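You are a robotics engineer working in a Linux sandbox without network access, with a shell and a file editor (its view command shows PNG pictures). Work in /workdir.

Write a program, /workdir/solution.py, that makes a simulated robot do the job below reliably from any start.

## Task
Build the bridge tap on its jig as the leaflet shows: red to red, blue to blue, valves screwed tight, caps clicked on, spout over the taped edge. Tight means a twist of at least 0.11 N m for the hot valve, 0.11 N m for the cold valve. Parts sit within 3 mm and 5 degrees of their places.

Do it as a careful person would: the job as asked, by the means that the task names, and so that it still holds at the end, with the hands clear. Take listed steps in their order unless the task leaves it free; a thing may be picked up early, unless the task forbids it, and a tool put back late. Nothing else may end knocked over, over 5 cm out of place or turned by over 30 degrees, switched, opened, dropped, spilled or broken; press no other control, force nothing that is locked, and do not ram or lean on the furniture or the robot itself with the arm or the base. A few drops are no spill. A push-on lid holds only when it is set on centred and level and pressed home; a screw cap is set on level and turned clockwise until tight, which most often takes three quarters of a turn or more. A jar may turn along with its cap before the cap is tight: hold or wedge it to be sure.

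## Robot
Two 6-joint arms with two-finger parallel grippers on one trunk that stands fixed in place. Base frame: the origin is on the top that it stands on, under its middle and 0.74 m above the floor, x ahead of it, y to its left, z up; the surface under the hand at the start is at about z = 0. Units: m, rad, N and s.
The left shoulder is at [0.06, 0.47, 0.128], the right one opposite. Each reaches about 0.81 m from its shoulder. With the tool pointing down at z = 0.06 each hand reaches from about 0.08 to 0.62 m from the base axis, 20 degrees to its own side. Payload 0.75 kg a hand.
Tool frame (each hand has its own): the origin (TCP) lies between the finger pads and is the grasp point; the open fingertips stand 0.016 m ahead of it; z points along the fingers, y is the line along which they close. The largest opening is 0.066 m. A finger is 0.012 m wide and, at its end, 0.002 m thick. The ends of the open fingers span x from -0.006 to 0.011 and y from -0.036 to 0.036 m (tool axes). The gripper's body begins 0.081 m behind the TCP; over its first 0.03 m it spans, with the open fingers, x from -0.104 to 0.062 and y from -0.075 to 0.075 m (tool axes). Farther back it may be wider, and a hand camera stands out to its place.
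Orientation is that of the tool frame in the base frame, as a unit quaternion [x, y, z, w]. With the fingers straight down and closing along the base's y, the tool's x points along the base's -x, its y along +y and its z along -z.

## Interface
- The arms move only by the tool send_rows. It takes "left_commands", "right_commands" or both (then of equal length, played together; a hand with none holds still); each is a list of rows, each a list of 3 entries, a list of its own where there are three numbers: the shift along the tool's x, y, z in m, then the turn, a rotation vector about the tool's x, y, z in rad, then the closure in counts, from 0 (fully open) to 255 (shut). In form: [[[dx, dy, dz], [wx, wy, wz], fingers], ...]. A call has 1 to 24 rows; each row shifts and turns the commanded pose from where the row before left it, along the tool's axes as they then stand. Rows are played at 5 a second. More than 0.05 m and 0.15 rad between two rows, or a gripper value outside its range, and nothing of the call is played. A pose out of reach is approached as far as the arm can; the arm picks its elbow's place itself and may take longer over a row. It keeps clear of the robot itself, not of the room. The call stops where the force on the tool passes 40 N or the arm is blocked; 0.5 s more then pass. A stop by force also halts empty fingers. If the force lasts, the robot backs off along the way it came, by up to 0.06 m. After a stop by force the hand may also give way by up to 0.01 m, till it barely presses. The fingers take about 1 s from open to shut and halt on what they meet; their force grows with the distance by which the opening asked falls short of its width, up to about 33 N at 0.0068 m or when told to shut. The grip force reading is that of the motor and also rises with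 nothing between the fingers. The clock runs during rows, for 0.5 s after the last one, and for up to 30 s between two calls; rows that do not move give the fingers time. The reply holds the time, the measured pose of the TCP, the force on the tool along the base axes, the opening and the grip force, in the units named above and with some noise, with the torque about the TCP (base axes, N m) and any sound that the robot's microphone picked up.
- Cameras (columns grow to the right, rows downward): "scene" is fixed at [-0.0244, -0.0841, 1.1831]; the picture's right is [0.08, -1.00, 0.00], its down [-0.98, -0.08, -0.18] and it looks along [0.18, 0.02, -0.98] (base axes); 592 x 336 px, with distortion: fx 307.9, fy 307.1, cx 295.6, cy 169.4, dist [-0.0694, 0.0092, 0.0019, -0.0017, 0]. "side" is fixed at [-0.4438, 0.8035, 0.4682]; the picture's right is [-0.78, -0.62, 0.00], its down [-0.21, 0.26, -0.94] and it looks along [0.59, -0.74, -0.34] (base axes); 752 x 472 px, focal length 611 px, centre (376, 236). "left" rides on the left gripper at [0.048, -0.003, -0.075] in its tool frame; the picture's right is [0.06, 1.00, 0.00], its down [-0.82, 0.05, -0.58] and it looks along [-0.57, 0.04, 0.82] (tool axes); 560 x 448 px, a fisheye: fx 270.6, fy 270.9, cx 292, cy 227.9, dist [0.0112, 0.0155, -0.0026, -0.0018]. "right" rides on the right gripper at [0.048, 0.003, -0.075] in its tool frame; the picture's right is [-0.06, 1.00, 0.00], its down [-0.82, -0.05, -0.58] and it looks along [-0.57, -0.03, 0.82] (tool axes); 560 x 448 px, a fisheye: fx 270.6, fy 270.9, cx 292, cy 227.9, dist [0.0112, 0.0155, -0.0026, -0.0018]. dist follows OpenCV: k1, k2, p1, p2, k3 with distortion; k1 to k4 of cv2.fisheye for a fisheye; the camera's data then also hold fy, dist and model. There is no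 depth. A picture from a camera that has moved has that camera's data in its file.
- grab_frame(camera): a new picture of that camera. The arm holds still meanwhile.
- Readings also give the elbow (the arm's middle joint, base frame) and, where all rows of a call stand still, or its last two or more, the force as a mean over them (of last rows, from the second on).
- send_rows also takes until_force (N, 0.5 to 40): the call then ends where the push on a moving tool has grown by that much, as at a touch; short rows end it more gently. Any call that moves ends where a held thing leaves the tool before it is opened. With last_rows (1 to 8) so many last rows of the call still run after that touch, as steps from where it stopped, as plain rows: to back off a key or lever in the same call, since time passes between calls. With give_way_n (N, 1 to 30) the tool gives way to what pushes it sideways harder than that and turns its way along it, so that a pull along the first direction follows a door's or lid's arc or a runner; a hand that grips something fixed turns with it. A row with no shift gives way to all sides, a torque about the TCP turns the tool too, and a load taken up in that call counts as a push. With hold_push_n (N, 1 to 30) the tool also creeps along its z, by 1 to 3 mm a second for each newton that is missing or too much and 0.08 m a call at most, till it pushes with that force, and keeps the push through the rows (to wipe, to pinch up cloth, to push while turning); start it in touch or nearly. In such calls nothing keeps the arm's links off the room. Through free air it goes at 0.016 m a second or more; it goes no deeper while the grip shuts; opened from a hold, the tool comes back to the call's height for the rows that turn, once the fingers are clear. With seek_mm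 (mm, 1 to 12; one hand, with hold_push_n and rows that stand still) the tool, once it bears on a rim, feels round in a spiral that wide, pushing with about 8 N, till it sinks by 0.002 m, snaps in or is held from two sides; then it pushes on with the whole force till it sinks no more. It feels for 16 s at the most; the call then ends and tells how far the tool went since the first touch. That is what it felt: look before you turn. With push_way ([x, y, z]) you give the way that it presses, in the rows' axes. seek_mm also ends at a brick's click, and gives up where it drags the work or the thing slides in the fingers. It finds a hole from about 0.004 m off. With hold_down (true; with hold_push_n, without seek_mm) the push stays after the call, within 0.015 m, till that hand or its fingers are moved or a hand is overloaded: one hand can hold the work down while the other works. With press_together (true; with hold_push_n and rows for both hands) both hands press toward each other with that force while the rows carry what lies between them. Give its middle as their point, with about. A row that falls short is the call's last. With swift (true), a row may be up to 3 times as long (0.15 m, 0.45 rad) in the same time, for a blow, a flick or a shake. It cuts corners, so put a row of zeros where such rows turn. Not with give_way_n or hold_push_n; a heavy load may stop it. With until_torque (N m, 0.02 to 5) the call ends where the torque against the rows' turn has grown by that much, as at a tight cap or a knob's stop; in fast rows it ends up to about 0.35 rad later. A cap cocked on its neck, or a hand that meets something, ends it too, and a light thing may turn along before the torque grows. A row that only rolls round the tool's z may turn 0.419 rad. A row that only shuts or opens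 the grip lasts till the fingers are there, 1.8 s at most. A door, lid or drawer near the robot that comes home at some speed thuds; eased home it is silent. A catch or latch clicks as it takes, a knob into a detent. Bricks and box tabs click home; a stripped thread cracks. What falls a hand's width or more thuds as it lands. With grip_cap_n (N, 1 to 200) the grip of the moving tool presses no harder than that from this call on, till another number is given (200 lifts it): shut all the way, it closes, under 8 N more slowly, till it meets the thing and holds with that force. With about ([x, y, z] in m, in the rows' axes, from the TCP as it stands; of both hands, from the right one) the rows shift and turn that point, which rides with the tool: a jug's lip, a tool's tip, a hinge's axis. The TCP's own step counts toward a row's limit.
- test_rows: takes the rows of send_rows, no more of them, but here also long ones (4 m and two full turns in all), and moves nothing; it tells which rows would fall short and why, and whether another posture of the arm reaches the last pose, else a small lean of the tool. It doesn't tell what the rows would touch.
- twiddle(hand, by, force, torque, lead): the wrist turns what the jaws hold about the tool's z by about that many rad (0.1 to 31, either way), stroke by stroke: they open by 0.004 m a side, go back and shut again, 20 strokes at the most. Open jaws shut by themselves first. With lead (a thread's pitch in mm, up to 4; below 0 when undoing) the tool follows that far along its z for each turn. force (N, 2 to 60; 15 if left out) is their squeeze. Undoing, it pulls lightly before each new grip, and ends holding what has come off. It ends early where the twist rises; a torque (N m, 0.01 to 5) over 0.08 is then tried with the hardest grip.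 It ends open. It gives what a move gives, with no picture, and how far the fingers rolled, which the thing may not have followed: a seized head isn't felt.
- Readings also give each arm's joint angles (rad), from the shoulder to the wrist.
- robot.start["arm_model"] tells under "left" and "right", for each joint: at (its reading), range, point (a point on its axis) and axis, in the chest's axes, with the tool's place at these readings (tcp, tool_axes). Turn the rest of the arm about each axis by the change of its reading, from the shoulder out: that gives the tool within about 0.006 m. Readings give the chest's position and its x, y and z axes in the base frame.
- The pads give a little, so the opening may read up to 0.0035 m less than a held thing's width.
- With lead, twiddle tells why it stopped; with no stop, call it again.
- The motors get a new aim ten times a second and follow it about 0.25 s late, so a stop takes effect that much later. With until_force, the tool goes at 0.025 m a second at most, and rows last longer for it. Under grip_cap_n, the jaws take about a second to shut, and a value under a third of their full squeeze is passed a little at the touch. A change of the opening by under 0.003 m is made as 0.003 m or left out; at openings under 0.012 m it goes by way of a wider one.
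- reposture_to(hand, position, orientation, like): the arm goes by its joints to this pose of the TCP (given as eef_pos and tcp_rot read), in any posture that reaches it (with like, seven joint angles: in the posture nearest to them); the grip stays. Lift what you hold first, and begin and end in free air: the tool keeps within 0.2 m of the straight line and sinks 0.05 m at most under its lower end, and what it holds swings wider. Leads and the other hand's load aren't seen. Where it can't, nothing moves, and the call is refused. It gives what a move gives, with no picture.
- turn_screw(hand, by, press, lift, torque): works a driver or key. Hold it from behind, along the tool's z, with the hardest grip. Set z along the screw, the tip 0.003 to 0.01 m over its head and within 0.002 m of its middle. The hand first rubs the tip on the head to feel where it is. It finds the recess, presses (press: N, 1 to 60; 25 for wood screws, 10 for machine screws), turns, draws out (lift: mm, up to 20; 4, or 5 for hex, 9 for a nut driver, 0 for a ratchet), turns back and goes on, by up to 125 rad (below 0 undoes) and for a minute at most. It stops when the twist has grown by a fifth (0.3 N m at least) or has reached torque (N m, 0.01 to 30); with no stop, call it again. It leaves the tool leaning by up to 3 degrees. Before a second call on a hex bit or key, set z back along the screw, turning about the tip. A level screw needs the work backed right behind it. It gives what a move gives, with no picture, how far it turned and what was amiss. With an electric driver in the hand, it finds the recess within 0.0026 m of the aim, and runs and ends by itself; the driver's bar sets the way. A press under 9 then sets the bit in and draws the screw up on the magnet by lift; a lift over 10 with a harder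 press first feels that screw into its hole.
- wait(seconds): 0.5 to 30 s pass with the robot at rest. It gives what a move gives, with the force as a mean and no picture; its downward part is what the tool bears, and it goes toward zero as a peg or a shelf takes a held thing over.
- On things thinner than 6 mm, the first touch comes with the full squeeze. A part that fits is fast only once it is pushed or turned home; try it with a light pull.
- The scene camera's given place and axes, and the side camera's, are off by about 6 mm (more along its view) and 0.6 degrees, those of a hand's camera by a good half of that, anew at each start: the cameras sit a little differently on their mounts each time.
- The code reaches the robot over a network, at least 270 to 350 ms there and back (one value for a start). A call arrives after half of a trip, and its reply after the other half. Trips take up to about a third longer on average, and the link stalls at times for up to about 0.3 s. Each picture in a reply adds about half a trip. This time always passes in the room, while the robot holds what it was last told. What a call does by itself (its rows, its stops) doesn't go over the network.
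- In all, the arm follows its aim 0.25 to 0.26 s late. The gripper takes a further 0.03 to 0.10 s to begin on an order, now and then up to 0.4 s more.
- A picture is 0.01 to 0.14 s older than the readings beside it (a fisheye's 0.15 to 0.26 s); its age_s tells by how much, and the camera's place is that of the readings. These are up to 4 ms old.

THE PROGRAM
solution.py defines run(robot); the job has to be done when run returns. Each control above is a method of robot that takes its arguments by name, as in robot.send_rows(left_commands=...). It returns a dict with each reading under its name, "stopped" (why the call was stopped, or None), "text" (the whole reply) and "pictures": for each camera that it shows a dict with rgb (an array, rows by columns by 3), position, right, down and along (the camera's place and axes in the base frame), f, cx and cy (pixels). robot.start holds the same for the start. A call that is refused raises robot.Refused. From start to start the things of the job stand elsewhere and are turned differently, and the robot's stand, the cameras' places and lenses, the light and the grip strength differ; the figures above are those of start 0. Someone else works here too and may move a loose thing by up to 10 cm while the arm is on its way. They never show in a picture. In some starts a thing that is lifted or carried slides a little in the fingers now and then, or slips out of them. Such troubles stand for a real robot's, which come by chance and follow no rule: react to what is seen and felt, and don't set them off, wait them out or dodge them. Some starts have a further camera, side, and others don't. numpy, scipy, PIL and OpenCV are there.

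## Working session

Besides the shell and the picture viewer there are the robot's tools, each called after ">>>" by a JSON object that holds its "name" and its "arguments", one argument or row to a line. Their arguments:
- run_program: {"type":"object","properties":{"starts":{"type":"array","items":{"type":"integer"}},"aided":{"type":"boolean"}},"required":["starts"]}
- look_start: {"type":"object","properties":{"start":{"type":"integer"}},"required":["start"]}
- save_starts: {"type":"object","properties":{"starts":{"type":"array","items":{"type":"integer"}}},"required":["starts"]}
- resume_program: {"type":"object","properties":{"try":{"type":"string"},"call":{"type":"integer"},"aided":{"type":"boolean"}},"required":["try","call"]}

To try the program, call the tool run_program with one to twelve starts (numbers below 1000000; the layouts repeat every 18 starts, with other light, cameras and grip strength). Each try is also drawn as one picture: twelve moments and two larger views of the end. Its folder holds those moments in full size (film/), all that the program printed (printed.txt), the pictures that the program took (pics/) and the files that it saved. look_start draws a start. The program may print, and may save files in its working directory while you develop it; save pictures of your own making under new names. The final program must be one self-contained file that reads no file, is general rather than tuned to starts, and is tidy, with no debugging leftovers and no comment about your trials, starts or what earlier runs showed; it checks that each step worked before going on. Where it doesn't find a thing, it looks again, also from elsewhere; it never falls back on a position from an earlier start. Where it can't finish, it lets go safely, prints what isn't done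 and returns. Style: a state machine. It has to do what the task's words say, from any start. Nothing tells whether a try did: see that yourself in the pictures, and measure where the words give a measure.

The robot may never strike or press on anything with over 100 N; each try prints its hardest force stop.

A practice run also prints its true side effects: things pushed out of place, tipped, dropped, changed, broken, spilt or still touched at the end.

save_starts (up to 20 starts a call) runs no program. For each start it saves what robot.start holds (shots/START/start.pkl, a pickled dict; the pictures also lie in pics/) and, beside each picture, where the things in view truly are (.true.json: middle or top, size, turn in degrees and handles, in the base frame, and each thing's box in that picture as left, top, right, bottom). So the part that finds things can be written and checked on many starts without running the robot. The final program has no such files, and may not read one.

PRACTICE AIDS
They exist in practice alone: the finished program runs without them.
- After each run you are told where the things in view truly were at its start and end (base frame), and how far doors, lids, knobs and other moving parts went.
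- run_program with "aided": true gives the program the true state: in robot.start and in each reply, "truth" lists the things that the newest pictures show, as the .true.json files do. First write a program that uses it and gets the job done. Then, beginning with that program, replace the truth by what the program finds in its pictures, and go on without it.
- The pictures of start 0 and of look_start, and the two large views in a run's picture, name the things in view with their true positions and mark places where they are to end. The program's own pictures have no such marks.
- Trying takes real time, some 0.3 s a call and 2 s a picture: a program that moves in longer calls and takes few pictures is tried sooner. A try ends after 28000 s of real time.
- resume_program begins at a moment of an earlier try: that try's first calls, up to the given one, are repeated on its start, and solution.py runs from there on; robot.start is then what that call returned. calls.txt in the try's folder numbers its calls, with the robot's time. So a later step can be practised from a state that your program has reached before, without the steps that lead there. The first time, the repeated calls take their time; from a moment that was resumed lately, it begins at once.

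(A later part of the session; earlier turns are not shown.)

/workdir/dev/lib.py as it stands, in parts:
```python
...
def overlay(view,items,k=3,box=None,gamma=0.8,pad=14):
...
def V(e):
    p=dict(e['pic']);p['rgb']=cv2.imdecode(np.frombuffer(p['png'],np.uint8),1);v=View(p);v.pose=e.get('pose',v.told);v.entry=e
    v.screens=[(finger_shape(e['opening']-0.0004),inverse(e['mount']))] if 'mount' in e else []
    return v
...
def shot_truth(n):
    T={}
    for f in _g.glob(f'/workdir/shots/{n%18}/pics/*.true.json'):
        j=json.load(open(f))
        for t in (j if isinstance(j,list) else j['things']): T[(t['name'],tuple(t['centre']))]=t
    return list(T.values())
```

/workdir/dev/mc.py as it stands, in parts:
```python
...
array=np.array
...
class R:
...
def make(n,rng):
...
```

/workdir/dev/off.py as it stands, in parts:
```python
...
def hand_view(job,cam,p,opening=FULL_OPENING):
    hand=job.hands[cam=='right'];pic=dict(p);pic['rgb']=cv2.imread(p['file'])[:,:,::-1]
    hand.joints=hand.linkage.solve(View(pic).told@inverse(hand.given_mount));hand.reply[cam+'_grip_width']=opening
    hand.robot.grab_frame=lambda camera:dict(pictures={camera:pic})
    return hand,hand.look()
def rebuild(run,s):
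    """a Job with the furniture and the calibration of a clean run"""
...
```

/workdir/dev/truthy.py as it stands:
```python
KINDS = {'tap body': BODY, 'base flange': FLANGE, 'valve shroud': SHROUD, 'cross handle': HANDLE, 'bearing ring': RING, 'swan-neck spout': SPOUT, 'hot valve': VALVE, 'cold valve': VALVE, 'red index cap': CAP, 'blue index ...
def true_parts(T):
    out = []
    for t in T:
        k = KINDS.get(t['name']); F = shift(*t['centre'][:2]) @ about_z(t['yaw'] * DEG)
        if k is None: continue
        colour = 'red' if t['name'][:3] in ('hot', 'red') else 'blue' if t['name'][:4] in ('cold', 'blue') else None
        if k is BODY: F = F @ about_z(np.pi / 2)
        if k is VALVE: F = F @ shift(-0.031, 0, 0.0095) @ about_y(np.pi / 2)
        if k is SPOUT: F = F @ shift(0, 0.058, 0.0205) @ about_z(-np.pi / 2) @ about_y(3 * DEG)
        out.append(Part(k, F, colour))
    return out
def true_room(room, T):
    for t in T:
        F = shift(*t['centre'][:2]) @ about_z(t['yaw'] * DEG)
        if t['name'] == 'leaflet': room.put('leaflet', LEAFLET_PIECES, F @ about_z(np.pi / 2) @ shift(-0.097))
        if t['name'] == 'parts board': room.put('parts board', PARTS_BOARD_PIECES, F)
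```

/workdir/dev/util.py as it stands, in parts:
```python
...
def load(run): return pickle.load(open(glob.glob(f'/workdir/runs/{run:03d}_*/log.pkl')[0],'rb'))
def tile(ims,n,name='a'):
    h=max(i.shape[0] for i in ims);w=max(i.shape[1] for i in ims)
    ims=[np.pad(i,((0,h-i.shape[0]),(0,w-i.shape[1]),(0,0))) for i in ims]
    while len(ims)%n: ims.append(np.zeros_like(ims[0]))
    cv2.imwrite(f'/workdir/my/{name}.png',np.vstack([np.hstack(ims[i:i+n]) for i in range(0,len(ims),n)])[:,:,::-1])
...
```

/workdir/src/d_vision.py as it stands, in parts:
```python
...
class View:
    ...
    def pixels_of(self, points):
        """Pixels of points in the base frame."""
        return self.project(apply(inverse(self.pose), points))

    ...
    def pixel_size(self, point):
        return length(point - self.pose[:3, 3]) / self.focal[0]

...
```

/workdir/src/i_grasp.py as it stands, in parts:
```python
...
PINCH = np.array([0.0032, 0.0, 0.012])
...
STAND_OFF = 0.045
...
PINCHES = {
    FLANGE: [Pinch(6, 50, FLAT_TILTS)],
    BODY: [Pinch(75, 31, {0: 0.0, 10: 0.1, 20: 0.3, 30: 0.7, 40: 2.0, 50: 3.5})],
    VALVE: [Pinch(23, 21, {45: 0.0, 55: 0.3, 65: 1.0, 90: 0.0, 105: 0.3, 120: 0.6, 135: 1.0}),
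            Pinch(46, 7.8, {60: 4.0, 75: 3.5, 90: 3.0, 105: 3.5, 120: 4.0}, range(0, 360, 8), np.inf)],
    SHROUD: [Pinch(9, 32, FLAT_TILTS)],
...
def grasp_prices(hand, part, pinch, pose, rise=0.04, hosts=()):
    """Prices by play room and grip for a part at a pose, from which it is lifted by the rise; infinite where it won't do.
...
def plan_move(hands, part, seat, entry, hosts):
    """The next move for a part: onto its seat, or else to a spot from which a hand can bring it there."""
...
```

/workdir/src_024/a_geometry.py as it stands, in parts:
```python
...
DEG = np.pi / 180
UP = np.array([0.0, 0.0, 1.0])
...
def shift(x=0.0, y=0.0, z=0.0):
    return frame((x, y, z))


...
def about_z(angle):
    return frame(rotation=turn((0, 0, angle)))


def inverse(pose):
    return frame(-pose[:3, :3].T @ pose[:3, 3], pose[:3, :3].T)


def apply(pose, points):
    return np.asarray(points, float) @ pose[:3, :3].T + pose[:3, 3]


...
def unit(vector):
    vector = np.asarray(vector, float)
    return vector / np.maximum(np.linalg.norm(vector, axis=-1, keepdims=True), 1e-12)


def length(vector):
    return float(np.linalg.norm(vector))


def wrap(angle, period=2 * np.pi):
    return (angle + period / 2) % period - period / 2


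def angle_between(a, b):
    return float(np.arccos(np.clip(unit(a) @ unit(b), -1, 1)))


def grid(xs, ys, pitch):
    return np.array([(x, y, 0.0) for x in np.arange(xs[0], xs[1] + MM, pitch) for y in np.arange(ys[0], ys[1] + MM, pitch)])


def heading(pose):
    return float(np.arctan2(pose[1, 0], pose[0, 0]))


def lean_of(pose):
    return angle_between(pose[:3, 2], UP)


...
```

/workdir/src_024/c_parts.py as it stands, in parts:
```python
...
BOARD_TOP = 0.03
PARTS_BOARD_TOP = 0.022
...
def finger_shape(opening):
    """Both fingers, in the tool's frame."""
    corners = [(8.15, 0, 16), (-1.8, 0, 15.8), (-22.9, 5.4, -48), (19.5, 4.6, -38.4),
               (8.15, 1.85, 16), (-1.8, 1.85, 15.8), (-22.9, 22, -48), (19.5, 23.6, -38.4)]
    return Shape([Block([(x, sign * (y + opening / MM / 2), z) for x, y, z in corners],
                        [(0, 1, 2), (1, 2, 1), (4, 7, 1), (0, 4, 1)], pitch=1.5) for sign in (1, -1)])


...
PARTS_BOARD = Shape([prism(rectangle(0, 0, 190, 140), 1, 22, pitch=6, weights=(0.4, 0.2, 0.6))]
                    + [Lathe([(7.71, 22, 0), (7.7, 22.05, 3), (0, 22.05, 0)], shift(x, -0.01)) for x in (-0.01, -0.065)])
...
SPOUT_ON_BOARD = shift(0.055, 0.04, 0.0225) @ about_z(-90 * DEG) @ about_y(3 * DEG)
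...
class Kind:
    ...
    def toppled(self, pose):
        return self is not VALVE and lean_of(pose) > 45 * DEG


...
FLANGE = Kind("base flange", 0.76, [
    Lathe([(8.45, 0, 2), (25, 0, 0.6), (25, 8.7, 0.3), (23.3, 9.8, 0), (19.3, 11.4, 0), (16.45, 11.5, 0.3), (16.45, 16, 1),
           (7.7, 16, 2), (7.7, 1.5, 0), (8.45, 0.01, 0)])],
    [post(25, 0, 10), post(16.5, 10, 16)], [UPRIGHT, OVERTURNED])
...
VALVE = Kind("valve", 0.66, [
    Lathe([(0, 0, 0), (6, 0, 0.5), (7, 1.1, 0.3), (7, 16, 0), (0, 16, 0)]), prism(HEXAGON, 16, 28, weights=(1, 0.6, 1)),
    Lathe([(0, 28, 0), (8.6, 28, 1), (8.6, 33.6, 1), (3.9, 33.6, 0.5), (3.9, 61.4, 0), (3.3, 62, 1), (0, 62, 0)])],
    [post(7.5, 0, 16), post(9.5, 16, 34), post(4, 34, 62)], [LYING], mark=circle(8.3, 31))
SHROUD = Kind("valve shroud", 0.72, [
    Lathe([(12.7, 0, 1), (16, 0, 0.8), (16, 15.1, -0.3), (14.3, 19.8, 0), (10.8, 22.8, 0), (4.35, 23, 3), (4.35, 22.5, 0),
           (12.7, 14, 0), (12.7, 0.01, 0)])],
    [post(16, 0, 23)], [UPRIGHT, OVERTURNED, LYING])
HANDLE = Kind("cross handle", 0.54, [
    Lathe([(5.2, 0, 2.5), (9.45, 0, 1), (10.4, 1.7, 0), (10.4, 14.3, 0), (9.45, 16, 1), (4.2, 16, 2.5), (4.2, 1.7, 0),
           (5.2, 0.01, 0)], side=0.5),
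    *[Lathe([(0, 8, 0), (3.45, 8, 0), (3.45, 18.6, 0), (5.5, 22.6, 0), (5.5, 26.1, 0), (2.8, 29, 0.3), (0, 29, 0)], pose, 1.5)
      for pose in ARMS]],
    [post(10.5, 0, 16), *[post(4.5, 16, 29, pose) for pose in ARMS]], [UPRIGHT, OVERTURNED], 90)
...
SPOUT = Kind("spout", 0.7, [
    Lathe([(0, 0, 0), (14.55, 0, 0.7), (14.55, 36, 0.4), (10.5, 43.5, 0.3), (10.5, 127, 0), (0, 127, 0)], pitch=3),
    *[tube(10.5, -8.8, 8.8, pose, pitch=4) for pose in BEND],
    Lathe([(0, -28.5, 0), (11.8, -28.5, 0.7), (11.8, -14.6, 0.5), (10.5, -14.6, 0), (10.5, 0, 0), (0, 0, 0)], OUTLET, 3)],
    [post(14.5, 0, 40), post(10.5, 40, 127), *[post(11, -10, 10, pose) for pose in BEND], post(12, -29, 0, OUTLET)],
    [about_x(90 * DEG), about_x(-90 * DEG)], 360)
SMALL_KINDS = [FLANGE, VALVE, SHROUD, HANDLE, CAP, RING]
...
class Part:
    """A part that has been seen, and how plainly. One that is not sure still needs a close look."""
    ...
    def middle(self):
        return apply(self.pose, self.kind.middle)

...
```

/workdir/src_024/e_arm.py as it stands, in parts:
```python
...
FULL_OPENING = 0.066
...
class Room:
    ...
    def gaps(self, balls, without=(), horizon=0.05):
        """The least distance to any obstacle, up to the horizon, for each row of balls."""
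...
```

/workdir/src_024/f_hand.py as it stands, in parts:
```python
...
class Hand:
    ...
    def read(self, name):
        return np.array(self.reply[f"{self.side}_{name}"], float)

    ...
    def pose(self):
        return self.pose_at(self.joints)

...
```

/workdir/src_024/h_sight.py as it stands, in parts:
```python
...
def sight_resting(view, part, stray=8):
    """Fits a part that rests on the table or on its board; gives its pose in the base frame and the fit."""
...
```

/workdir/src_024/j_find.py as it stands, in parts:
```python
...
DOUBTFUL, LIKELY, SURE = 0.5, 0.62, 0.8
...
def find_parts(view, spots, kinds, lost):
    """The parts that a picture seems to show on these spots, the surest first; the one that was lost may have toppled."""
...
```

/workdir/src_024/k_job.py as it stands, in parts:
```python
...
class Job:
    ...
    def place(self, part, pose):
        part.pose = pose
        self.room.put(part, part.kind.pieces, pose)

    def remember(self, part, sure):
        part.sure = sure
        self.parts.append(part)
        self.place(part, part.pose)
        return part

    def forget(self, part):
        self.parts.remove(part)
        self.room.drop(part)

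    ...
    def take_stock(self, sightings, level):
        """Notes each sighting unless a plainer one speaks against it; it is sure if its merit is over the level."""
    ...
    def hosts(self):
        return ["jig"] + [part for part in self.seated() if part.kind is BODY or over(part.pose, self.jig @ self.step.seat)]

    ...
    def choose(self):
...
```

```bash
cd /workdir/dev; cat mc.py; cat sub.py; cat > u3.py <<'EOF'
from off import *
exec(open('truthy.py').read())
for s in (111,114):
    job,L=rebuild(24,s)
    for t in shot_truth(s):
        if t['name'] in('parts board','leaflet') or 'jig' in t['name'] or 'board' in t['name']: print(s,t['name'],t['centre'],t['yaw'],t.get('size'))
    print({k:(v[:2,3],round(heading(v)/DEG,1)) for k,v in job.furniture.items()})
EOF
python3 u3.py
```

```text
"""planning feasibility over layouts with perturbed calibration"""
import sys; sys.path.insert(0,'/workdir/dev')
from lib import *
import re,glob
exec(open('/workdir/dev/truthy.py').read())
array=np.array
FUR={};ERR=[]
for f in sorted(glob.glob('/workdir/runs/*/trace.txt')):
    s=int(re.search(r'start(\d+)',f).group(1))
    for l in open(f):
        if l.startswith('furniture'): FUR[s%18]=eval(l[10:])
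for f in sorted(glob.glob('/workdir/runs/0[12]*/trace.txt')):
    txt=open(f).read();m=re.search(r'^jig \[[^\]]*\] \[([^\]]*)\] \[([^\]]*)\]',txt,re.M)
    if m:
        e=[np.array(g.split(),float)*1e-3 for g in m.groups()]
        if all(len(x)==18 for x in e): ERR.append(e)
class R:
    class Refused(Exception): pass
    def __init__(s,n): s.start=pickle.load(open(f'/workdir/shots/{n}/start.pkl','rb'))
def make(n,rng):
    job=Job(R(n))
    for h,e in zip(job.hands,ERR[rng.integers(len(ERR))]): h.errors=e.copy()
    off=frame(rng.normal(size=3)*[0.002,0.002,0])
    for name,(xy,yaw) in FUR[n].items():
        job.furniture[name]=off@shift(*xy*MM)@about_z(yaw*DEG);job.room.put(name,FURNITURE[name][-1],job.furniture[name])
    job.jig=job.furniture['jig']
    for p in true_parts(shot_truth(n)):
        p.pose=off@p.pose if p.kind is not SPOUT else job.furniture['parts board']@SPOUT_ON_BOARD
        job.remember(p,True)
    return job
def trial(n,rng):
    job=make(n,rng);out=[]
    while job.choose()!=job.finish:
        st=job.step;txt=''
        try:
            for k in range(4):
                m=plan_move(job.hands,job.part,job.jig@st.seat,st.entry,job.hosts())
                txt+=f'{m.hand.side[0]}{m.price:.0f}'
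                job.place(job.part,m.goal)
                if m.final: break
            else: txt+='LOOP'
        except Trouble as t: txt+='FAIL'
        job.place(job.part,job.jig@st.seat)
        if st.kind in (VALVE,CAP):
            try:
                h,g,w=plan_descent(job.hands,apply(job.jig@st.seat,(0,0,0.035)),WRENCH_OPENING) if st.kind is VALVE else plan_descent(job.hands,apply(job.jig@st.seat,(0,0,0.02)),0,FINGERTIP,(0,7,14))
                txt+='(%s t%.0f m%.2f b%.0f)'%(h.side[0],angle_between(g[:3,2],-UP)/DEG,joint_margin(h.joints_for(g)),length(w[:2,3])*1e3)
            except Trouble: txt+='NODESC'
        st.done=True;out.append(txt)
    return out
if __name__=='__main__':
    print(len(ERR))
    for n in map(int,sys.argv[2:]):
        rng=np.random.default_rng(n)
        for k in range(int(sys.argv[1])): print(n,' '.join(trial(n,rng)),flush=True)
def sub(p,*pairs):
    p='/workdir/'+p;s=open(p).read()
    for a,b in pairs:
        assert s.count(a)==1,(p,a,s.count(a)); s=s.replace(a,b)
    open(p,'w').write(s)
111 parts board [0.376, -0.183, 0.025] -87.0 [0.19, 0.14, 0.05]
111 leaflet [0.599, 0.083, 0.133] -88.0 [0.42, 0.193, 0.265]
{'jig': (array([0.288, 0.1  ]), 0.1), 'parts board': (array([ 0.375, -0.183]), -87.4), 'leaflet': (array([0.505, 0.079]), 2.4)}
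114 parts board [0.402, -0.244, 0.025] -92.0 [0.19, 0.14, 0.05]
114 leaflet [0.604, -0.015, 0.133] -91.0 [0.42, 0.193, 0.265]
{'jig': (array([0.285, 0.048]), -0.1), 'parts board': (array([ 0.398, -0.246]), -91.8), 'leaflet': (array([ 0.506, -0.013]), -1.4)}
```

```bash
cd /workdir/dev; cat > u3.py <<'EOF'
from off import *
exec(open('truthy.py').read())
job,L=rebuild(24,111)
for p in true_parts(shot_truth(111)):
    p.pose=p.pose if p.kind is not SPOUT else job.furniture['parts board']@SPOUT_ON_BOARD
    job.remember(p,True)
for st in job.steps[:4]:
    job.choose();job.place(job.part,job.jig@st.seat);st.done=True
job.choose();job.forget(job.part)
hand,v=hand_view(job,*L[850]);P=np.array([0.278,-0.139,0])
found=find_parts(v,grid((-0.02,0.02),(-0.02,0.02),0.02)+P,SMALL_KINDS,Part(VALVE,np.eye(4)));job.take_stock(found,LIKELY)
part=next(p for p in found if p.kind is VALVE);print(part in job.parts,part.pose[:3,3],part.pose[:3,2])
st=job.step
m=plan_move(job.hands,part,job.jig@st.seat,st.entry,job.hosts());T=part.pose@m.grip
print(m.hand.side,m.price,m.final,m.pinch.width,m.opening,T[:3,3],T[:3,2],T[:3,1])
for h in job.hands:
    for pinch in PINCHES[VALVE]: print(h.side,pinch.width,grasp_prices(h,part,pinch,part.pose).min((2,3)).round(1).tolist())
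hand,v=hand_view(job,*L[854],m.opening);print(hand.side,(hand.pose@shift(z=STAND_OFF))[:3,3],hand.pose[:3,2],hand.pose[:3,1])
q,fit=sight_resting(v,part);print(fit.score,q[:3,3],q[:3,2])
H=next(p for p in found if p.kind is HANDLE);back=inverse(v.pose)
ims=[overlay(v,[(VALVE.shape,fit.pose),(HANDLE.shape,back@H.pose),(PARTS_BOARD,back@job.furniture['parts board']),(finger_shape(m.opening),back@q@m.grip)],3,[130,30,420,280])]
hand,v=hand_view(job,*L[866]);back=inverse(v.pose)
ims+=[overlay(v,[(VALVE.shape,back@q),(HANDLE.shape,back@H.pose),(PARTS_BOARD,back@job.furniture['parts board'])],3,[160,10,450,260])]
tile(ims,2)
EOF
python3 u3.py
```

```text
True [ 0.255 -0.16   0.016] [ 0.729  0.65  -0.212]
right 13.154883721778843 False 0.0078 0.0158 [ 0.287 -0.129  0.019] [ 0.309  0.115 -0.944] [-0.681  0.72  -0.135]
left 0.021 [[inf, inf, inf, inf, inf, inf, inf], [inf, inf, inf, inf, inf, inf, inf], [inf, inf, inf, inf, inf, inf, inf], [inf, inf, inf, inf, inf, inf, inf]]
left 0.0078 [[inf, inf, inf, inf, inf], [inf, inf, inf, inf, inf], [inf, inf, inf, inf, inf], [inf, inf, 16.5, 16.1, 19.0]]
right 0.021 [[inf, inf, inf, inf, inf, inf, inf], [inf, inf, inf, inf, inf, inf, inf], [inf, inf, inf, inf, inf, inf, inf], [inf, inf, inf, 15.7, inf, inf, inf]]
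right 0.0078 [[inf, inf, inf, inf, inf], [inf, inf, inf, 5.4, 4.4], [inf, inf, inf, 6.9, 5.9], [inf, inf, 17.0, 15.3, 14.2]]
right [ 0.277 -0.14   0.024] [-0.368  0.079 -0.927] [-0.58   0.76   0.295]
0.7219141837085873 [ 0.255 -0.158  0.018] [ 0.729  0.635 -0.255]
```

View /workdir/my/a.png

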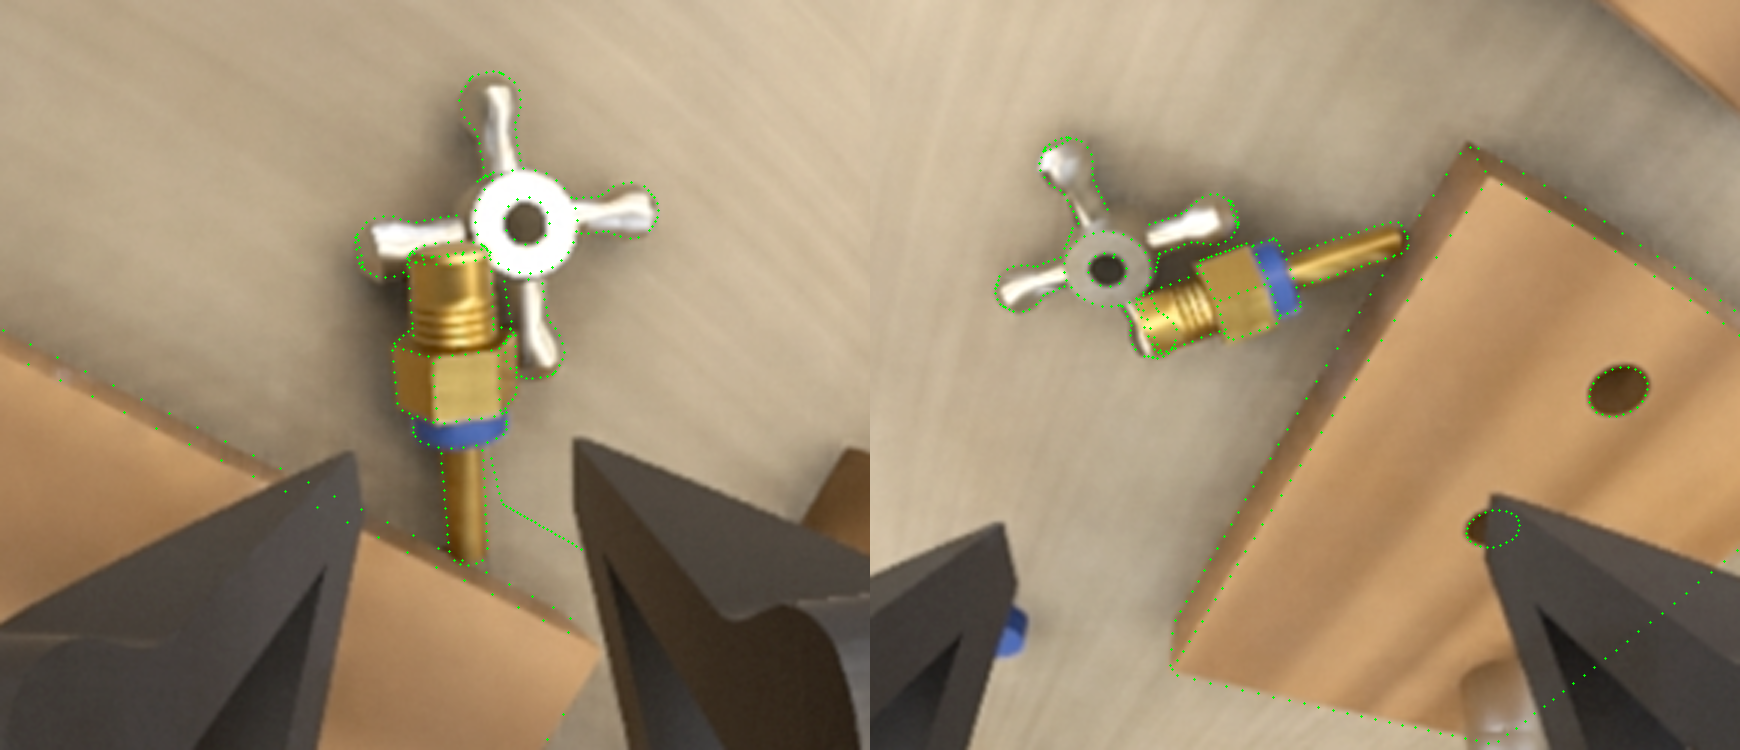

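```bash
cd /workdir/dev; cat > mcd.py <<'EOF'
"""planning feasibility for parts that lie where they may have fallen"""
from mc import *
def part_gap(job,part,pose,skip=()):
    k=part.kind;pts=[]
    for pc,half,rd in k.pieces:
        for z in np.linspace(-half[2],half[2],max(2,int(half[2]/0.003))):
            pts+=list(apply(pc,[(half[0]*np.cos(a),half[0]*np.sin(a),z) for a in np.arange(12)*np.pi/6]))
    pts=apply(pose,np.array(pts))+0.0005*UP
    return job.room.gaps(np.column_stack([pts,np.zeros(len(pts))])[None],['table',part])[0]
def case(n,i,rng):
    job=make(n,rng)
    for st in job.steps[:i]:
        job.choose();job.place(job.part,job.jig@st.seat);st.done=True
    job.choose();st=job.step;part=job.part;kind=part.kind
    for _ in range(200):
        a=part.middle[:2]+rng.random()*((job.jig@st.seat)[:2,3]-part.middle[:2]);way=rng.normal(size=2)*0.045
        stance=kind.stances[rng.integers(len(kind.stances))];R=about_z(rng.random()*2*np.pi)@stance
        if abs(stance[2,2])<0.5 and kind.symmetry<6: R=R@about_z(rng.random()*2*np.pi)
        for level in (0,PARTS_BOARD_TOP,BOARD_TOP):
            if part_gap(job,part,shift(*a,level)@R)>0: break
        else: continue
        touch=False;pose=shift(*a,level)@R
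        for u in np.linspace(0,1,40):
            nxt=shift(*(a+u*way),level)@R
            if level and job.room.gaps(np.array([[[*(a+u*way),level-0.002,0]]]),['table',*job.parts])[0]>0:
                level=0;a=a+unit(way)*kind.span;nxt=shift(*(a+u*way),level)@R;pose=None
            if part_gap(job,part,nxt)<0: touch=True;break
            pose=nxt
        if pose is not None: break
    job.place(part,pose);return job,touch,level
def chain(job):
    st=job.step;txt='';worst=0
    try:
        for k in range(5):
            m=plan_move(job.hands,job.part,job.jig@st.seat,st.entry,job.hosts())
            txt+=f'{m.hand.side[0]}{m.price:.0f}/{m.pinch.width*1e3:.0f}+{(m.opening-m.pinch.width)*1e3:.0f} '
            goal=m.goal
            if not m.final and job.part.kind in(FLANGE,HANDLE) and 50*DEG<lean_of(goal)<80*DEG: goal=shift(*goal[:2,3])
            job.place(job.part,goal)
            if m.final: return txt
        return txt+'LOOP'
    except Trouble: return txt+'FAIL'
if __name__=='__main__':
    for seed in range(int(sys.argv[1]),int(sys.argv[2])):
        rng=np.random.default_rng(seed);n=seed%18;i=int(rng.integers(13));job,touch,level=case(n,i,rng);p=job.part;t=time.time()
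        d=f'{seed} {p.kind.name.replace(" ","_")} lean {lean_of(p.pose)/DEG:.0f} {"touch" if touch else "free"} level {level*1e3:.0f} at {np.round(p.middle[:2]*1e3)} jig {np.round(apply(inverse(job.jig),p.middle)[:2]*1e3)}'
        print(d,chain(job),'%.0fs'%(time.time()-t),flush=True)
EOF
export OMP_NUM_THREADS=1 OPENBLAS_NUM_THREADS=1; (timeout 560 python3 mcd.py 0 150 > m1.txt 2>&1 &) ; timeout 560 python3 mcd.py 150 300 > m2.txt 2>&1; sleep 5; cat m1.txt m2.txt | wc -l; cat m1.txt m2.txt | grep -E "FAIL|LOOP|Error"
```

```text
193
8 index_cap lean 180 free level 30 at [283.   6.] jig [-2. 10.] FAIL 1s
10 index_cap lean 180 touch level 0 at [220. -58.] jig [ -70. -104.] r6/19+15 FAIL 38s
31 cross_handle lean 180 touch level 30 at [381.  60.] jig [39. 58.] FAIL 0s
41 cross_handle lean 180 touch level 0 at [ 307. -178.] jig [ -36. -179.] FAIL 0s
46 valve_shroud lean 90 free level 0 at [191. 105.] jig [-102.   57.] FAIL 30s
58 valve_shroud lean 90 free level 0 at [205. -36.] jig [-91. -80.] FAIL 28s
73 index_cap lean 90 free level 0 at [  56. -261.] jig [-184. -207.] FAIL 36s
85 index_cap lean 180 free level 30 at [302. -50.] jig [-38. -49.] r6/19+15 FAIL 46s
89 bearing_ring lean 0 free level 30 at [356. -19.] jig [ 12. -18.] FAIL 0s
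92 valve_shroud lean 180 free level 0 at [439. 165.] jig [ 91. 165.] l4/32+15 FAIL 37s
102 valve_shroud lean 180 free level 0 at [109. -11.] jig [-239.  -16.] l4/32+15 FAIL 47s
103 cross_handle lean 180 touch level 30 at [353. -36.] jig [ 14. -37.] FAIL 0s
151 index_cap lean 0 free level 30 at [282. -77.] jig [ -7. -23.] FAIL 1s
153 index_cap lean 90 free level 0 at [ 250. -164.] jig [ -87. -163.] FAIL 46s
159 bearing_ring lean 0 free level 30 at [342. -22.] jig [  6. -24.] FAIL 0s
165 cross_handle lean 180 touch level 30 at [290. 137.] jig [ 1. 36.] FAIL 0s
171 index_cap lean 90 touch level 30 at [316. -64.] jig [-20. -63.] FAIL 45s
192 index_cap lean 180 touch level 30 at [ 321. -110.] jig [ -25. -113.] r6/19+15 FAIL 48s
219 base_flange lean 180 free level 0 at [382.  28.] jig [ 95. -74.] FAIL 28s
224 index_cap lean 90 touch level 0 at [ 288. -162.] jig [   0. -160.] FAIL 38s
```

```bash
cd /workdir/dev; pkill -f mcd.py; cat m1.txt m2.txt | awk '{k=$2" "$4; n[k]++; if ($0~/FAIL|LOOP/) f[k]++} END {for (k in n) print k, n[k], f[k]+0}' | sort; cat m1.txt m2.txt | grep -E "lean (90|180)" | grep -v valve\  | grep -v FAIL | grep -v spout | cut -c1-130 | head -70
```

```text
base_flange 0 16 0
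base_flange 180 13 1
bearing_ring 0 15 2
cross_handle 0 18 0
cross_handle 180 12 4
index_cap 0 20 1
index_cap 180 8 4
index_cap 90 7 4
spout 90 21 0
tap_body 0 5 0
tap_body 90 4 0
valve 90 23 0
valve_shroud 0 11 0
valve_shroud 180 12 2
valve_shroud 90 8 2
4 index_cap lean 180 free level 30 at [354.  69.] jig [58. 17.] l6/19+15 r10/19+8  40s
9 valve_shroud lean 90 free level 0 at [429. 133.] jig [ 92. 139.] r23/32+4 l0/32+15  32s
11 base_flange lean 180 free level 0 at [437.  53.] jig [92. 50.] l8/50+8 r0/50+15  2s
12 cross_handle lean 180 free level 0 at [  74. -104.] jig [-271. -108.] r4/58+15 l0/21+15  1s
25 valve_shroud lean 180 free level 0 at [193.  16.] jig [-99.  68.] l4/32+15 r5/32+15 r0/32+15  4s
27 base_flange lean 180 free level 30 at [338.  87.] jig [ 0. 87.] l5/50+15 l1/50+15  1s
30 base_flange lean 180 free level 0 at [249.  79.] jig [-96.  79.] l4/50+15 r0/50+15  2s
42 base_flange lean 180 touch level 0 at [382.  77.] jig [98. 27.] l6/50+15 l0/50+15  3s
43 valve_shroud lean 180 free level 30 at [279. -96.] jig [-14. -43.] l8/32+8 r5/32+15 r0/32+15  4s
48 base_flange lean 180 free level 0 at [216. 127.] jig [-130.  124.] l4/50+15 r0/50+15  1s
50 index_cap lean 90 free level 0 at [ 269. -239.] jig [ -69. -341.] r4/19+15 l0/19+15  1s
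59 index_cap lean 90 touch level 0 at [418.  54.] jig [72. 49.] l10/19+4 r0/19+15  1s
60 tap_body lean 90 free level 0 at [424. 361.] jig [139. 311.] l3/31+15  0s
61 valve_shroud lean 90 free level 0 at [249. 220.] jig [-44. 273.] l3/32+15  0s
62 valve_shroud lean 180 free level 0 at [192.  79.] jig [-92.  81.] l5/32+15 l3/32+15  1s
64 valve_shroud lean 180 free level 0 at [164. -74.] jig [-127. -120.] r5/32+15 l5/32+15 r0/32+15  6s
65 tap_body lean 90 free level 0 at [362. 292.] jig [ 19. 289.] l5/31+15  0s
68 valve_shroud lean 180 free level 0 at [136.  43.] jig [-204.  -59.] r4/32+15 l7/32+15 l0/32+15  25s
70 cross_handle lean 180 free level 0 at [ 220. -105.] jig [-120. -108.] r4/58+15 r0/21+15  1s
75 cross_handle lean 180 free level 0 at [  26. -210.] jig [-263. -311.] r4/58+15 l0/21+15  1s
79 base_flange lean 180 touch level 0 at [347. 125.] jig [ 57. 175.] l5/50+15 r0/50+15  3s
83 index_cap lean 180 free level 0 at [ 226. -120.] jig [-115. -121.] r5/19+15 l9/19+8  39s
87 cross_handle lean 180 free level 0 at [ 215. -139.] jig [-122. -140.] r6/58+15 r0/21+15  1s
90 cross_handle lean 180 free level 0 at [  39. -210.] jig [-251. -258.] r5/58+15 r0/21+15  2s
91 index_cap lean 90 touch level 0 at [171.  34.] jig [-69.  90.] l10/19+4 l0/19+15  22s
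95 valve_shroud lean 90 free level 0 at [377. 281.] jig [ 35. 276.] l5/32+15 l0/32+15  4s
97 base_flange lean 180 free level 30 at [318. -61.] jig [24. -8.] r6/50+15 r0/50+15  2s
155 base_flange lean 180 free level 0 at [476.  56.] jig [137.  56.] l4/50+15 r0/50+15  2s
157 base_flange lean 180 free level 0 at [208. 207.] jig [-132.  208.] l4/50+15 l0/50+15  2s
158 valve_shroud lean 90 free level 0 at [147. 292.] jig [-193.  195.] l5/32+15  1s
176 tap_body lean 90 touch level 30 at [357. 134.] jig [17. 35.] l18/31+8  110s
177 cross_handle lean 180 touch level 0 at [ 270. -163.] jig [ -65. -161.] r7/58+15 r0/21+15  3s
181 index_cap lean 180 touch level 0 at [153. -37.] jig [-83.  19.] l10/19+8 r5/19+15 l0/19+15  12s
186 base_flange lean 180 free level 30 at [293. 189.] jig [  8. 137.] l6/50+15 l0/50+15  2s
189 valve_shroud lean 180 touch level 0 at [347. 167.] jig [ 10. 167.] l5/32+15 r7/32+15 l0/32+15  25s
191 base_flange lean 180 free level 30 at [348. -16.] jig [  6. -19.] l6/50+15 r0/50+15  2s
193 cross_handle lean 180 free level 0 at [ 272. -216.] jig [ -70. -217.] r4/58+15 r0/21+15  1s
198 valve_shroud lean 90 free level 30 at [249. 147.] jig [-41.  97.] l9/32+8 l0/32+15  1s
204 index_cap lean 180 free level 0 at [ 116. -341.] jig [-170. -394.] r4/19+15 l4/19+15 l0/19+15  3s
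205 cross_handle lean 180 free level 30 at [348. -19.] jig [53. 29.] r6/58+15 l0/21+15  2s
206 valve_shroud lean 180 touch level 30 at [256. -63.] jig [-32. -64.] r5/32+15 l7/32+15 r0/32+15  22s
211 tap_body lean 90 touch level 30 at [343.   1.] jig [1. 4.] l5/31+15  0s
222 valve_shroud lean 180 touch level 0 at [262. 217.] jig [-25. 166.] l5/32+15 r5/32+15 l0/32+15  4s
227 valve_shroud lean 90 free level 0 at [259. 159.] jig [-84. 160.] l3/32+15  0s
229 valve_shroud lean 180 touch level 0 at [262. -49.] jig [-81. -50.] r7/32+15 l7/32+15 r0/32+15  25s
233 base_flange lean 180 touch level 0 at [263. 133.] jig [-85. 134.] l7/50+15 r0/50+15  2s
236 valve_shroud lean 180 touch level 0 at [522.  54.] jig [169.  52.] l8/32+15 r7/32+15 r0/32+15  30s
```

```bash
cd /workdir/dev; cat > u4.py <<'EOF'
from off import *
job,L=rebuild(24,114)
for n in (550,561,570,574):
    hand,v=hand_view(job,*L[n],0.047);T=hand.pose
    print(n,hand.side,'pinch point',apply(T@shift(z=STAND_OFF*(n in(550,574))),PINCH)*1e3,'z',T[:3,2],'x',T[:3,0],'tilt %.0f'%(angle_between(T[:3,2],-UP)/DEG),'toward %.0f'%np.degrees(np.arctan2(T[1,2],T[0,2])))
EOF
python3 u4.py; sed -n 520,580p ../runs/024_start114/calls.txt | tr '\n' ';'; python3 - <<'EOF'
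import pickle
T=pickle.load(open('/workdir/dev/toppled.pkl','rb'));print(T[0][0].keys(),T[0][1]);import collections;print(collections.Counter((t[1]['name'],t[1]['tilt']) for t in T))
EOF
```

```text
550 left pinch point [168.123  94.422   4.547] z [ 0.506 -0.486 -0.713] x [ 0.49  -0.518  0.701] tilt 45 toward -44
561 left pinch point [98.799 74.    43.554] z [-0.507 -0.489 -0.71 ] x [ 0.499  0.504 -0.704] tilt 45 toward -136
570 left pinch point [126.291  78.226  99.608] z [-0.469 -0.168 -0.867] x [ 0.812  0.305 -0.499] tilt 30 toward -160
574 left pinch point [109.799  67.369  14.609] z [-0.51  -0.53  -0.677] x [ 0.463  0.493 -0.736] tilt 47 toward -134
520 1186.1 s send_rows;521 1189.8 s send_rows;522 1193.5 s send_rows;523 1193.8 s grab_frame;524 1200.2 s send_rows;525 1200.5 s grab_frame;526 1232.8 s send_rows;527 1238.4 s send_rows;528 1238.7 s grab_frame;529 1245.3 s send_rows;530 1245.6 s grab_frame;531 1250.5 s send_rows;532 1254.0 s send_rows;533 1254.3 s grab_frame;534 1257.8 s send_rows;535 1258.2 s grab_frame;536 1264.1 s send_rows;537 1264.4 s grab_frame;538 1268.8 s send_rows;539 1272.5 s send_rows;540 1272.8 s grab_frame;541 1276.6 s send_rows;542 1281.1 s send_rows;543 1285.6 s send_rows;544 1285.9 s grab_frame;545 1290.7 s send_rows;546 1294.7 s send_rows;547 1295.0 s grab_frame;548 1299.0 s send_rows;549 1302.7 s send_rows;550 1307.4 s send_rows;551 1307.7 s grab_frame;552 1313.7 s send_rows;553 1314.0 s grab_frame;554 1318.9 s send_rows;555 1319.3 s grab_frame;556 1323.2 s send_rows;557 1326.4 s send_rows;558 1331.3 s send_rows;559 1331.7 s grab_frame;560 1336.0 s send_rows;561 1339.5 s send_rows;562 1339.9 s grab_frame;563 1344.0 s send_rows;564 1344.4 s grab_frame;565 1349.6 s send_rows;566 1354.4 s send_rows;567 1359.4 s send_rows;568 1364.2 s send_rows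;569 1364.6 s grab_frame;570 1369.5 s send_rows;571 1374.2 s send_rows;572 1378.1 s send_rows;573 1381.8 s send_rows;574 1382.1 s grab_frame;575 1386.0 s send_rows;576 1389.5 s send_rows;577 1393.1 s send_rows;578 1396.8 s send_rows;579 1397.2 s grab_frame;580 1400.8 s send_rows;dict_keys(['n', 'kind', 'cam', 'pic', 'truth', 'tag', 'fits', 'pose', 'joints', 'opening', 'mount', 'errors']) {'name': 'base flange', 'centre': [0.448, 0.276, 0.008], 'size': [0.05, 0.05, 0.016], 'yaw': 111.0, 'tilt': 180, 'foot_top_z': [0.0, 0.016]}
Counter({('valve shroud', 90): 22, ('blue index cap', 90): 7, ('base flange', 180): 6, ('cross handle', 180): 6, ('red index cap', 90): 6, ('blue index cap', 180): 6, ('valve shroud', 180): 4})
```

```bash
cd /workdir/dev; export OMP_NUM_THREADS=1 OPENBLAS_NUM_THREADS=1; (timeout 500 python3 mc.py 1 0 1 2 3 4 5 6 7 8 > mc_old1.txt 2>&1 &); timeout 500 python3 mc.py 1 9 10 11 12 13 14 15 16 17 > mc_old2.txt 2>&1; sleep 8; cat mc_old1.txt mc_old2.txt | sed 's/([^)]*)//g'; cat ../src/a_geometry.py | sed -n 1,114p
```

```text
56
0 l1 l0 l0 r5r1 l3 l0 r1 l0 r1 r3l0 l1 l3 r2
1 l1 l2 l1 r2 r5r1 l0 r0 r1 r3 l0 r1 r1 r2
2 l0 r0 l1 r1 r2 l0 r2 r3l0 r1 l0 r0 r1 r2
3 l0 l0 l1 l4 r6l1 l0 l1 l2 r1 l0 r1 l0 r2
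4 l0 l0 l0 r5r1 l3 l0 r0 r3l0 r1 l0 r1 l0 r2
5 l0 r0 l1 r1 r5r1 l0 r1 r3l0 r1 r3 l3 l0 r2
6 l0 l0 l1 l2 r6l1 l0 r0 l2 r0 r5 r0 l0 r2
7 l0 l2 l2 r1 l3 l0 r0 r3 r1 r1 r1 l1 r2
8 l0 r1 l1 l11l1 r2 l0 r0 r4l0 r1 r2 r0 r0 r2
56
9 l0 r0 l1 r1 r1 l0 r0 r4l0 r0 r3 r0 l1 r2
10 l2 l0 l0 r1 r2 l1 r0 l1 r1 r4l0 r0 l0 r2
11 l1 l1 l1 r5l1 r5l1 l0 r0 r3l0 r1 r4 r0 l1 r2
12 l0 r1 l1 r3 r1 l0 r0 l2 r2 r3 r1 l0 r2
13 l2 r0 l1 r1 r1 l0 r0 r4l0 r0 r2 r1 l1 r2
14 l0 l0 l0 r1 r3 l1 l1 l0 l1 l2 r1 l0 r2
15 l0 r1 l1 r1 r1 l0 r0 r4l0 r0 l0 r0 r1 r2
16 l0 l1 l1 r15r1 r1 l0 r0 r4l0 r0 r3 r1 l0 r2
17 l0 l1 l1 r3 r2 l0 r0 r3l0 r3 r2 r0 l1 r2
"""Builds the bridge tap on its jig, in the order of the leaflet.

Things are found and measured by fitting the edges of their shapes to the pictures. The arms are calibrated on the jig.
The job itself is the state machine in the class Job, at the end of this file.
"""
from functools import cached_property

import cv2
import numpy as np
from scipy.spatial import ConvexHull
from scipy.spatial.transform import Rotation

MM = 0.001
DEG = np.pi / 180
UP = np.array([0.0, 0.0, 1.0])


# ---------------------------------------------------------------- rigid motions

def turn(vector):
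    return cv2.Rodrigues(np.asarray(vector, float))[0]


def turn_vector(rotation):
    return Rotation.from_matrix(rotation).as_rotvec()


def frame(place=(0, 0, 0), rotation=None):
    pose = np.eye(4)
    pose[:3, 3] = place
    if rotation is not None:
        pose[:3, :3] = rotation
    return pose


def shift(x=0.0, y=0.0, z=0.0):
    return frame((x, y, z))


def about_x(angle):
    return frame(rotation=turn((angle, 0, 0)))


def about_y(angle):
    return frame(rotation=turn((0, angle, 0)))


def about_z(angle):
    return frame(rotation=turn((0, 0, angle)))


def inverse(pose):
    return frame(-pose[:3, :3].T @ pose[:3, 3], pose[:3, :3].T)


def apply(pose, points):
    return np.asarray(points, float) @ pose[:3, :3].T + pose[:3, 3]


def nudge(twist):
    """The pose of a twist: three shifts, then a rotation vector."""
    return frame(twist[:3], turn(twist[3:]))


def twist_of(pose):
    return np.concatenate([pose[:3, 3], turn_vector(pose[:3, :3])])


def carry(pose):
    """The matrix that rewrites a twist from a pose's own frame into its parent's."""
    rotation = pose[:3, :3]
    matrix = np.zeros((6, 6))
    matrix[:3, :3] = matrix[3:, 3:] = rotation
    matrix[:3, 3:] = np.cross(pose[:3, 3], rotation.T).T
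    return matrix


def spread(shifts, turns):
    """A covariance from standard deviations in mm and degrees."""
    return np.diag(np.concatenate([np.ones(3) * shifts * MM, np.ones(3) * turns * DEG]) ** 2)


def unit(vector):
    vector = np.asarray(vector, float)
    return vector / np.maximum(np.linalg.norm(vector, axis=-1, keepdims=True), 1e-12)


def length(vector):
    return float(np.linalg.norm(vector))


def wrap(angle, period=2 * np.pi):
    return (angle + period / 2) % period - period / 2


def angle_between(a, b):
    return float(np.arccos(np.clip(unit(a) @ unit(b), -1, 1)))


def grid(xs, ys, pitch):
    return np.array([(x, y, 0.0) for x in np.arange(xs[0], xs[1] + MM, pitch) for y in np.arange(ys[0], ys[1] + MM, pitch)])


def heading(pose):
    return float(np.arctan2(pose[1, 0], pose[0, 0]))


def lean_of(pose):
    return angle_between(pose[:3, 2], UP)


def spin_of(pose):
    """The turn about z of a pose that may lean a little."""
    return float(np.arctan2(pose[1, 0] - pose[0, 1], pose[0, 0] + pose[1, 1]))
```

```bash
cd /workdir/dev; cat > u5.py <<'EOF'
from off import *
import lib
T=pickle.load(open('toppled.pkl','rb'))
S=[]
for e,t in T:
    if t['name']=='valve shroud' and t['tilt']==90: S.append((V(e),np.array(t['centre']),(t['yaw'])))
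job,L=rebuild(24,114)
for n in (570,574,579,581,585,587,590,592,692,699,914,920):
    hand,v=hand_view(job,*L[n],0.047 if n in(570,574) else FULL_OPENING);S.append((v,np.array([0.106,0.063,0.015]),137))
ims=[];out=[]
for v,c,yaw in S:
    B=[]
    for d in range(0,360,10):
        for dx,dy in ((0,0),):
            q,fit=sight_resting(v,Part(SHROUD,shift(*c[:2])@about_z(d*DEG)@SHROUD.stances[2]),5)
            if fit.count>20: B.append((fit.score,round(np.degrees(np.arctan2(q[1,2],q[0,2]))),q,fit))
    if not B: continue
    B.sort(key=lambda b:-b[0]);s,d,q,f=B[0]
    print('%.0f mm'%(length(v.pose[:3,3]-c)*1e3),'yaw',yaw,'best %.2f dir %d rel %d'%(s,d,wrap(d-yaw,360)),'other',[(round(b[0],2),round(wrap(b[1]-yaw,360))) for b in B if abs(wrap(b[1]-d,360))>25][:2],(apply(q,SHROUD.middle)-c)*1e3)
    px=v.pixels_of(c[None])[0];r=int(0.026/v.pixel_size(c));box=[int(max(px[0]-r,0)),int(max(px[1]-r,0)),int(px[0]+r),int(px[1]+r)]
    ims+=[overlay(v,[(SHROUD.shape,f.pose,v.screens)],220/(2*r),box)]
tile(ims,9)
EOF
python3 u5.py
```

```text
301 mm yaw -44.0 best 0.71 dir 44 rel 88 other [(0.64, -2), (0.63, 1)] [-3.957 -1.136 -0.137]
303 mm yaw -44.0 best 0.70 dir 44 rel 88 other [(0.45, -38), (0.44, -32)] [-2.867 -1.072 -0.168]
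197 mm yaw -44.0 best 0.71 dir 43 rel 87 other [(0.52, 1), (0.51, -3)] [-3.749 -0.808 -0.637]
168 mm yaw -44.0 best 0.72 dir 47 rel 91 other [(0.56, -180), (0.56, 179)] [-3.831 -0.559 -1.152]
167 mm yaw -44.0 best 0.47 dir 37 rel 81 other [(0.37, -91), (0.36, -90)] [-8.961  3.897 -0.842]
171 mm yaw -44.0 best 0.47 dir 45 rel 89 other [(0.34, -95), (0.34, 179)] [-4.003 -1.345 -1.369]
171 mm yaw -44.0 best 0.57 dir 44 rel 88 other [(0.41, -94), (0.39, -93)] [-4.545 -1.392 -0.552]
666 mm yaw -44.0 best 0.86 dir 47 rel 91 other [(0.75, -162), (0.69, -173)] [-3.489  2.012 -0.876]
301 mm yaw -87.0 best 0.63 dir 4 rel 91 other [(0.53, -177), (0.53, 179)] [-2.901 -0.903  1.003]
297 mm yaw -87.0 best 0.73 dir 2 rel 89 other [(0.68, 0), (0.67, -1)] [-2.326 -1.929  0.747]
199 mm yaw -87.0 best 0.72 dir 3 rel 90 other [(0.6, 179), (0.59, 179)] [-3.471 -1.543 -0.073]
173 mm yaw -87.0 best 0.69 dir 3 rel 90 other [(0.49, 5), (0.48, -179)] [-3.013 -1.399 -0.234]
173 mm yaw -87.0 best 0.87 dir 2 rel 89 other [(0.38, -167), (0.37, 144)] [-2.703 -1.243  0.278]
175 mm yaw -87.0 best 0.87 dir 2 rel 89 other [(0.38, -165), (0.37, 115)] [-2.818 -1.509  0.135]
145 mm yaw -87.0 best 0.76 dir 3 rel 90 other [(0.54, -1), (0.5, -1)] [-3.138 -1.328  0.352]
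144 mm yaw -88.0 best 0.73 dir 2 rel 90 other [(0.61, 0), (0.6, 1)] [-3.026 -0.854 -0.111]
145 mm yaw -88.0 best 0.79 dir 2 rel 90 other [(0.55, 1), (0.53, -1)] [-3.171 -0.748 -0.077]
514 mm yaw -45.0 best 0.13 dir -50 rel -5 other [(0.11, 35), (0.11, 25)] [ 0.137 -0.136  0.002]
514 mm yaw -45.0 best 0.07 dir 130 rel 175 other [(0.07, -154), (0.07, -145)] [ 1.541 -1.256 -0.067]
170 mm yaw 137 best 0.64 dir -133 rel 90 other [(0.53, -90), (0.52, -89)] [ 0.221  0.587 -0.085]
140 mm yaw 137 best 0.69 dir -133 rel 90 other [(0.5, -171), (0.49, -169)] [-0.235  0.23  -0.491]
292 mm yaw 137 best 0.65 dir 140 rel 3 other [(0.59, -88), (0.59, -178)] [6.471 3.138 1.009]
175 mm yaw 137 best 0.68 dir -141 rel 82 other [(0.51, -91), (0.51, -90)] [-1.574 -0.634 -0.009]
296 mm yaw 137 best 0.64 dir 138 rel 1 other [(0.62, 90), (0.59, 89)] [8.057 4.42  0.884]
173 mm yaw 137 best 0.53 dir -136 rel 87 other [(0.51, -94), (0.51, -92)] [-0.063 -0.851 -0.355]
301 mm yaw 137 best 0.77 dir -133 rel 90 other [(0.52, -178), (0.5, 4)] [-0.095 -0.417  0.574]
306 mm yaw 137 best 0.38 dir -129 rel 94 other [(0.35, -78), (0.35, -173)] [-0.105  0.574  1.059]
291 mm yaw 137 best 0.55 dir 44 rel -93 other [(0.54, 88), (0.53, 93)] [ 0.621 -0.687  0.433]
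318 mm yaw 137 best 0.63 dir -135 rel 88 other [(0.52, 31), (0.51, 22)] [0.137 0.321 0.83 ]
295 mm yaw 137 best 0.56 dir 52 rel -85 other [(0.54, 90), (0.53, 88)] [-1.322  2.213  1.192]
284 mm yaw 137 best 0.68 dir -132 rel 91 other [(0.64, -171), (0.63, -174)] [ 0.934 -0.672  0.648]
```

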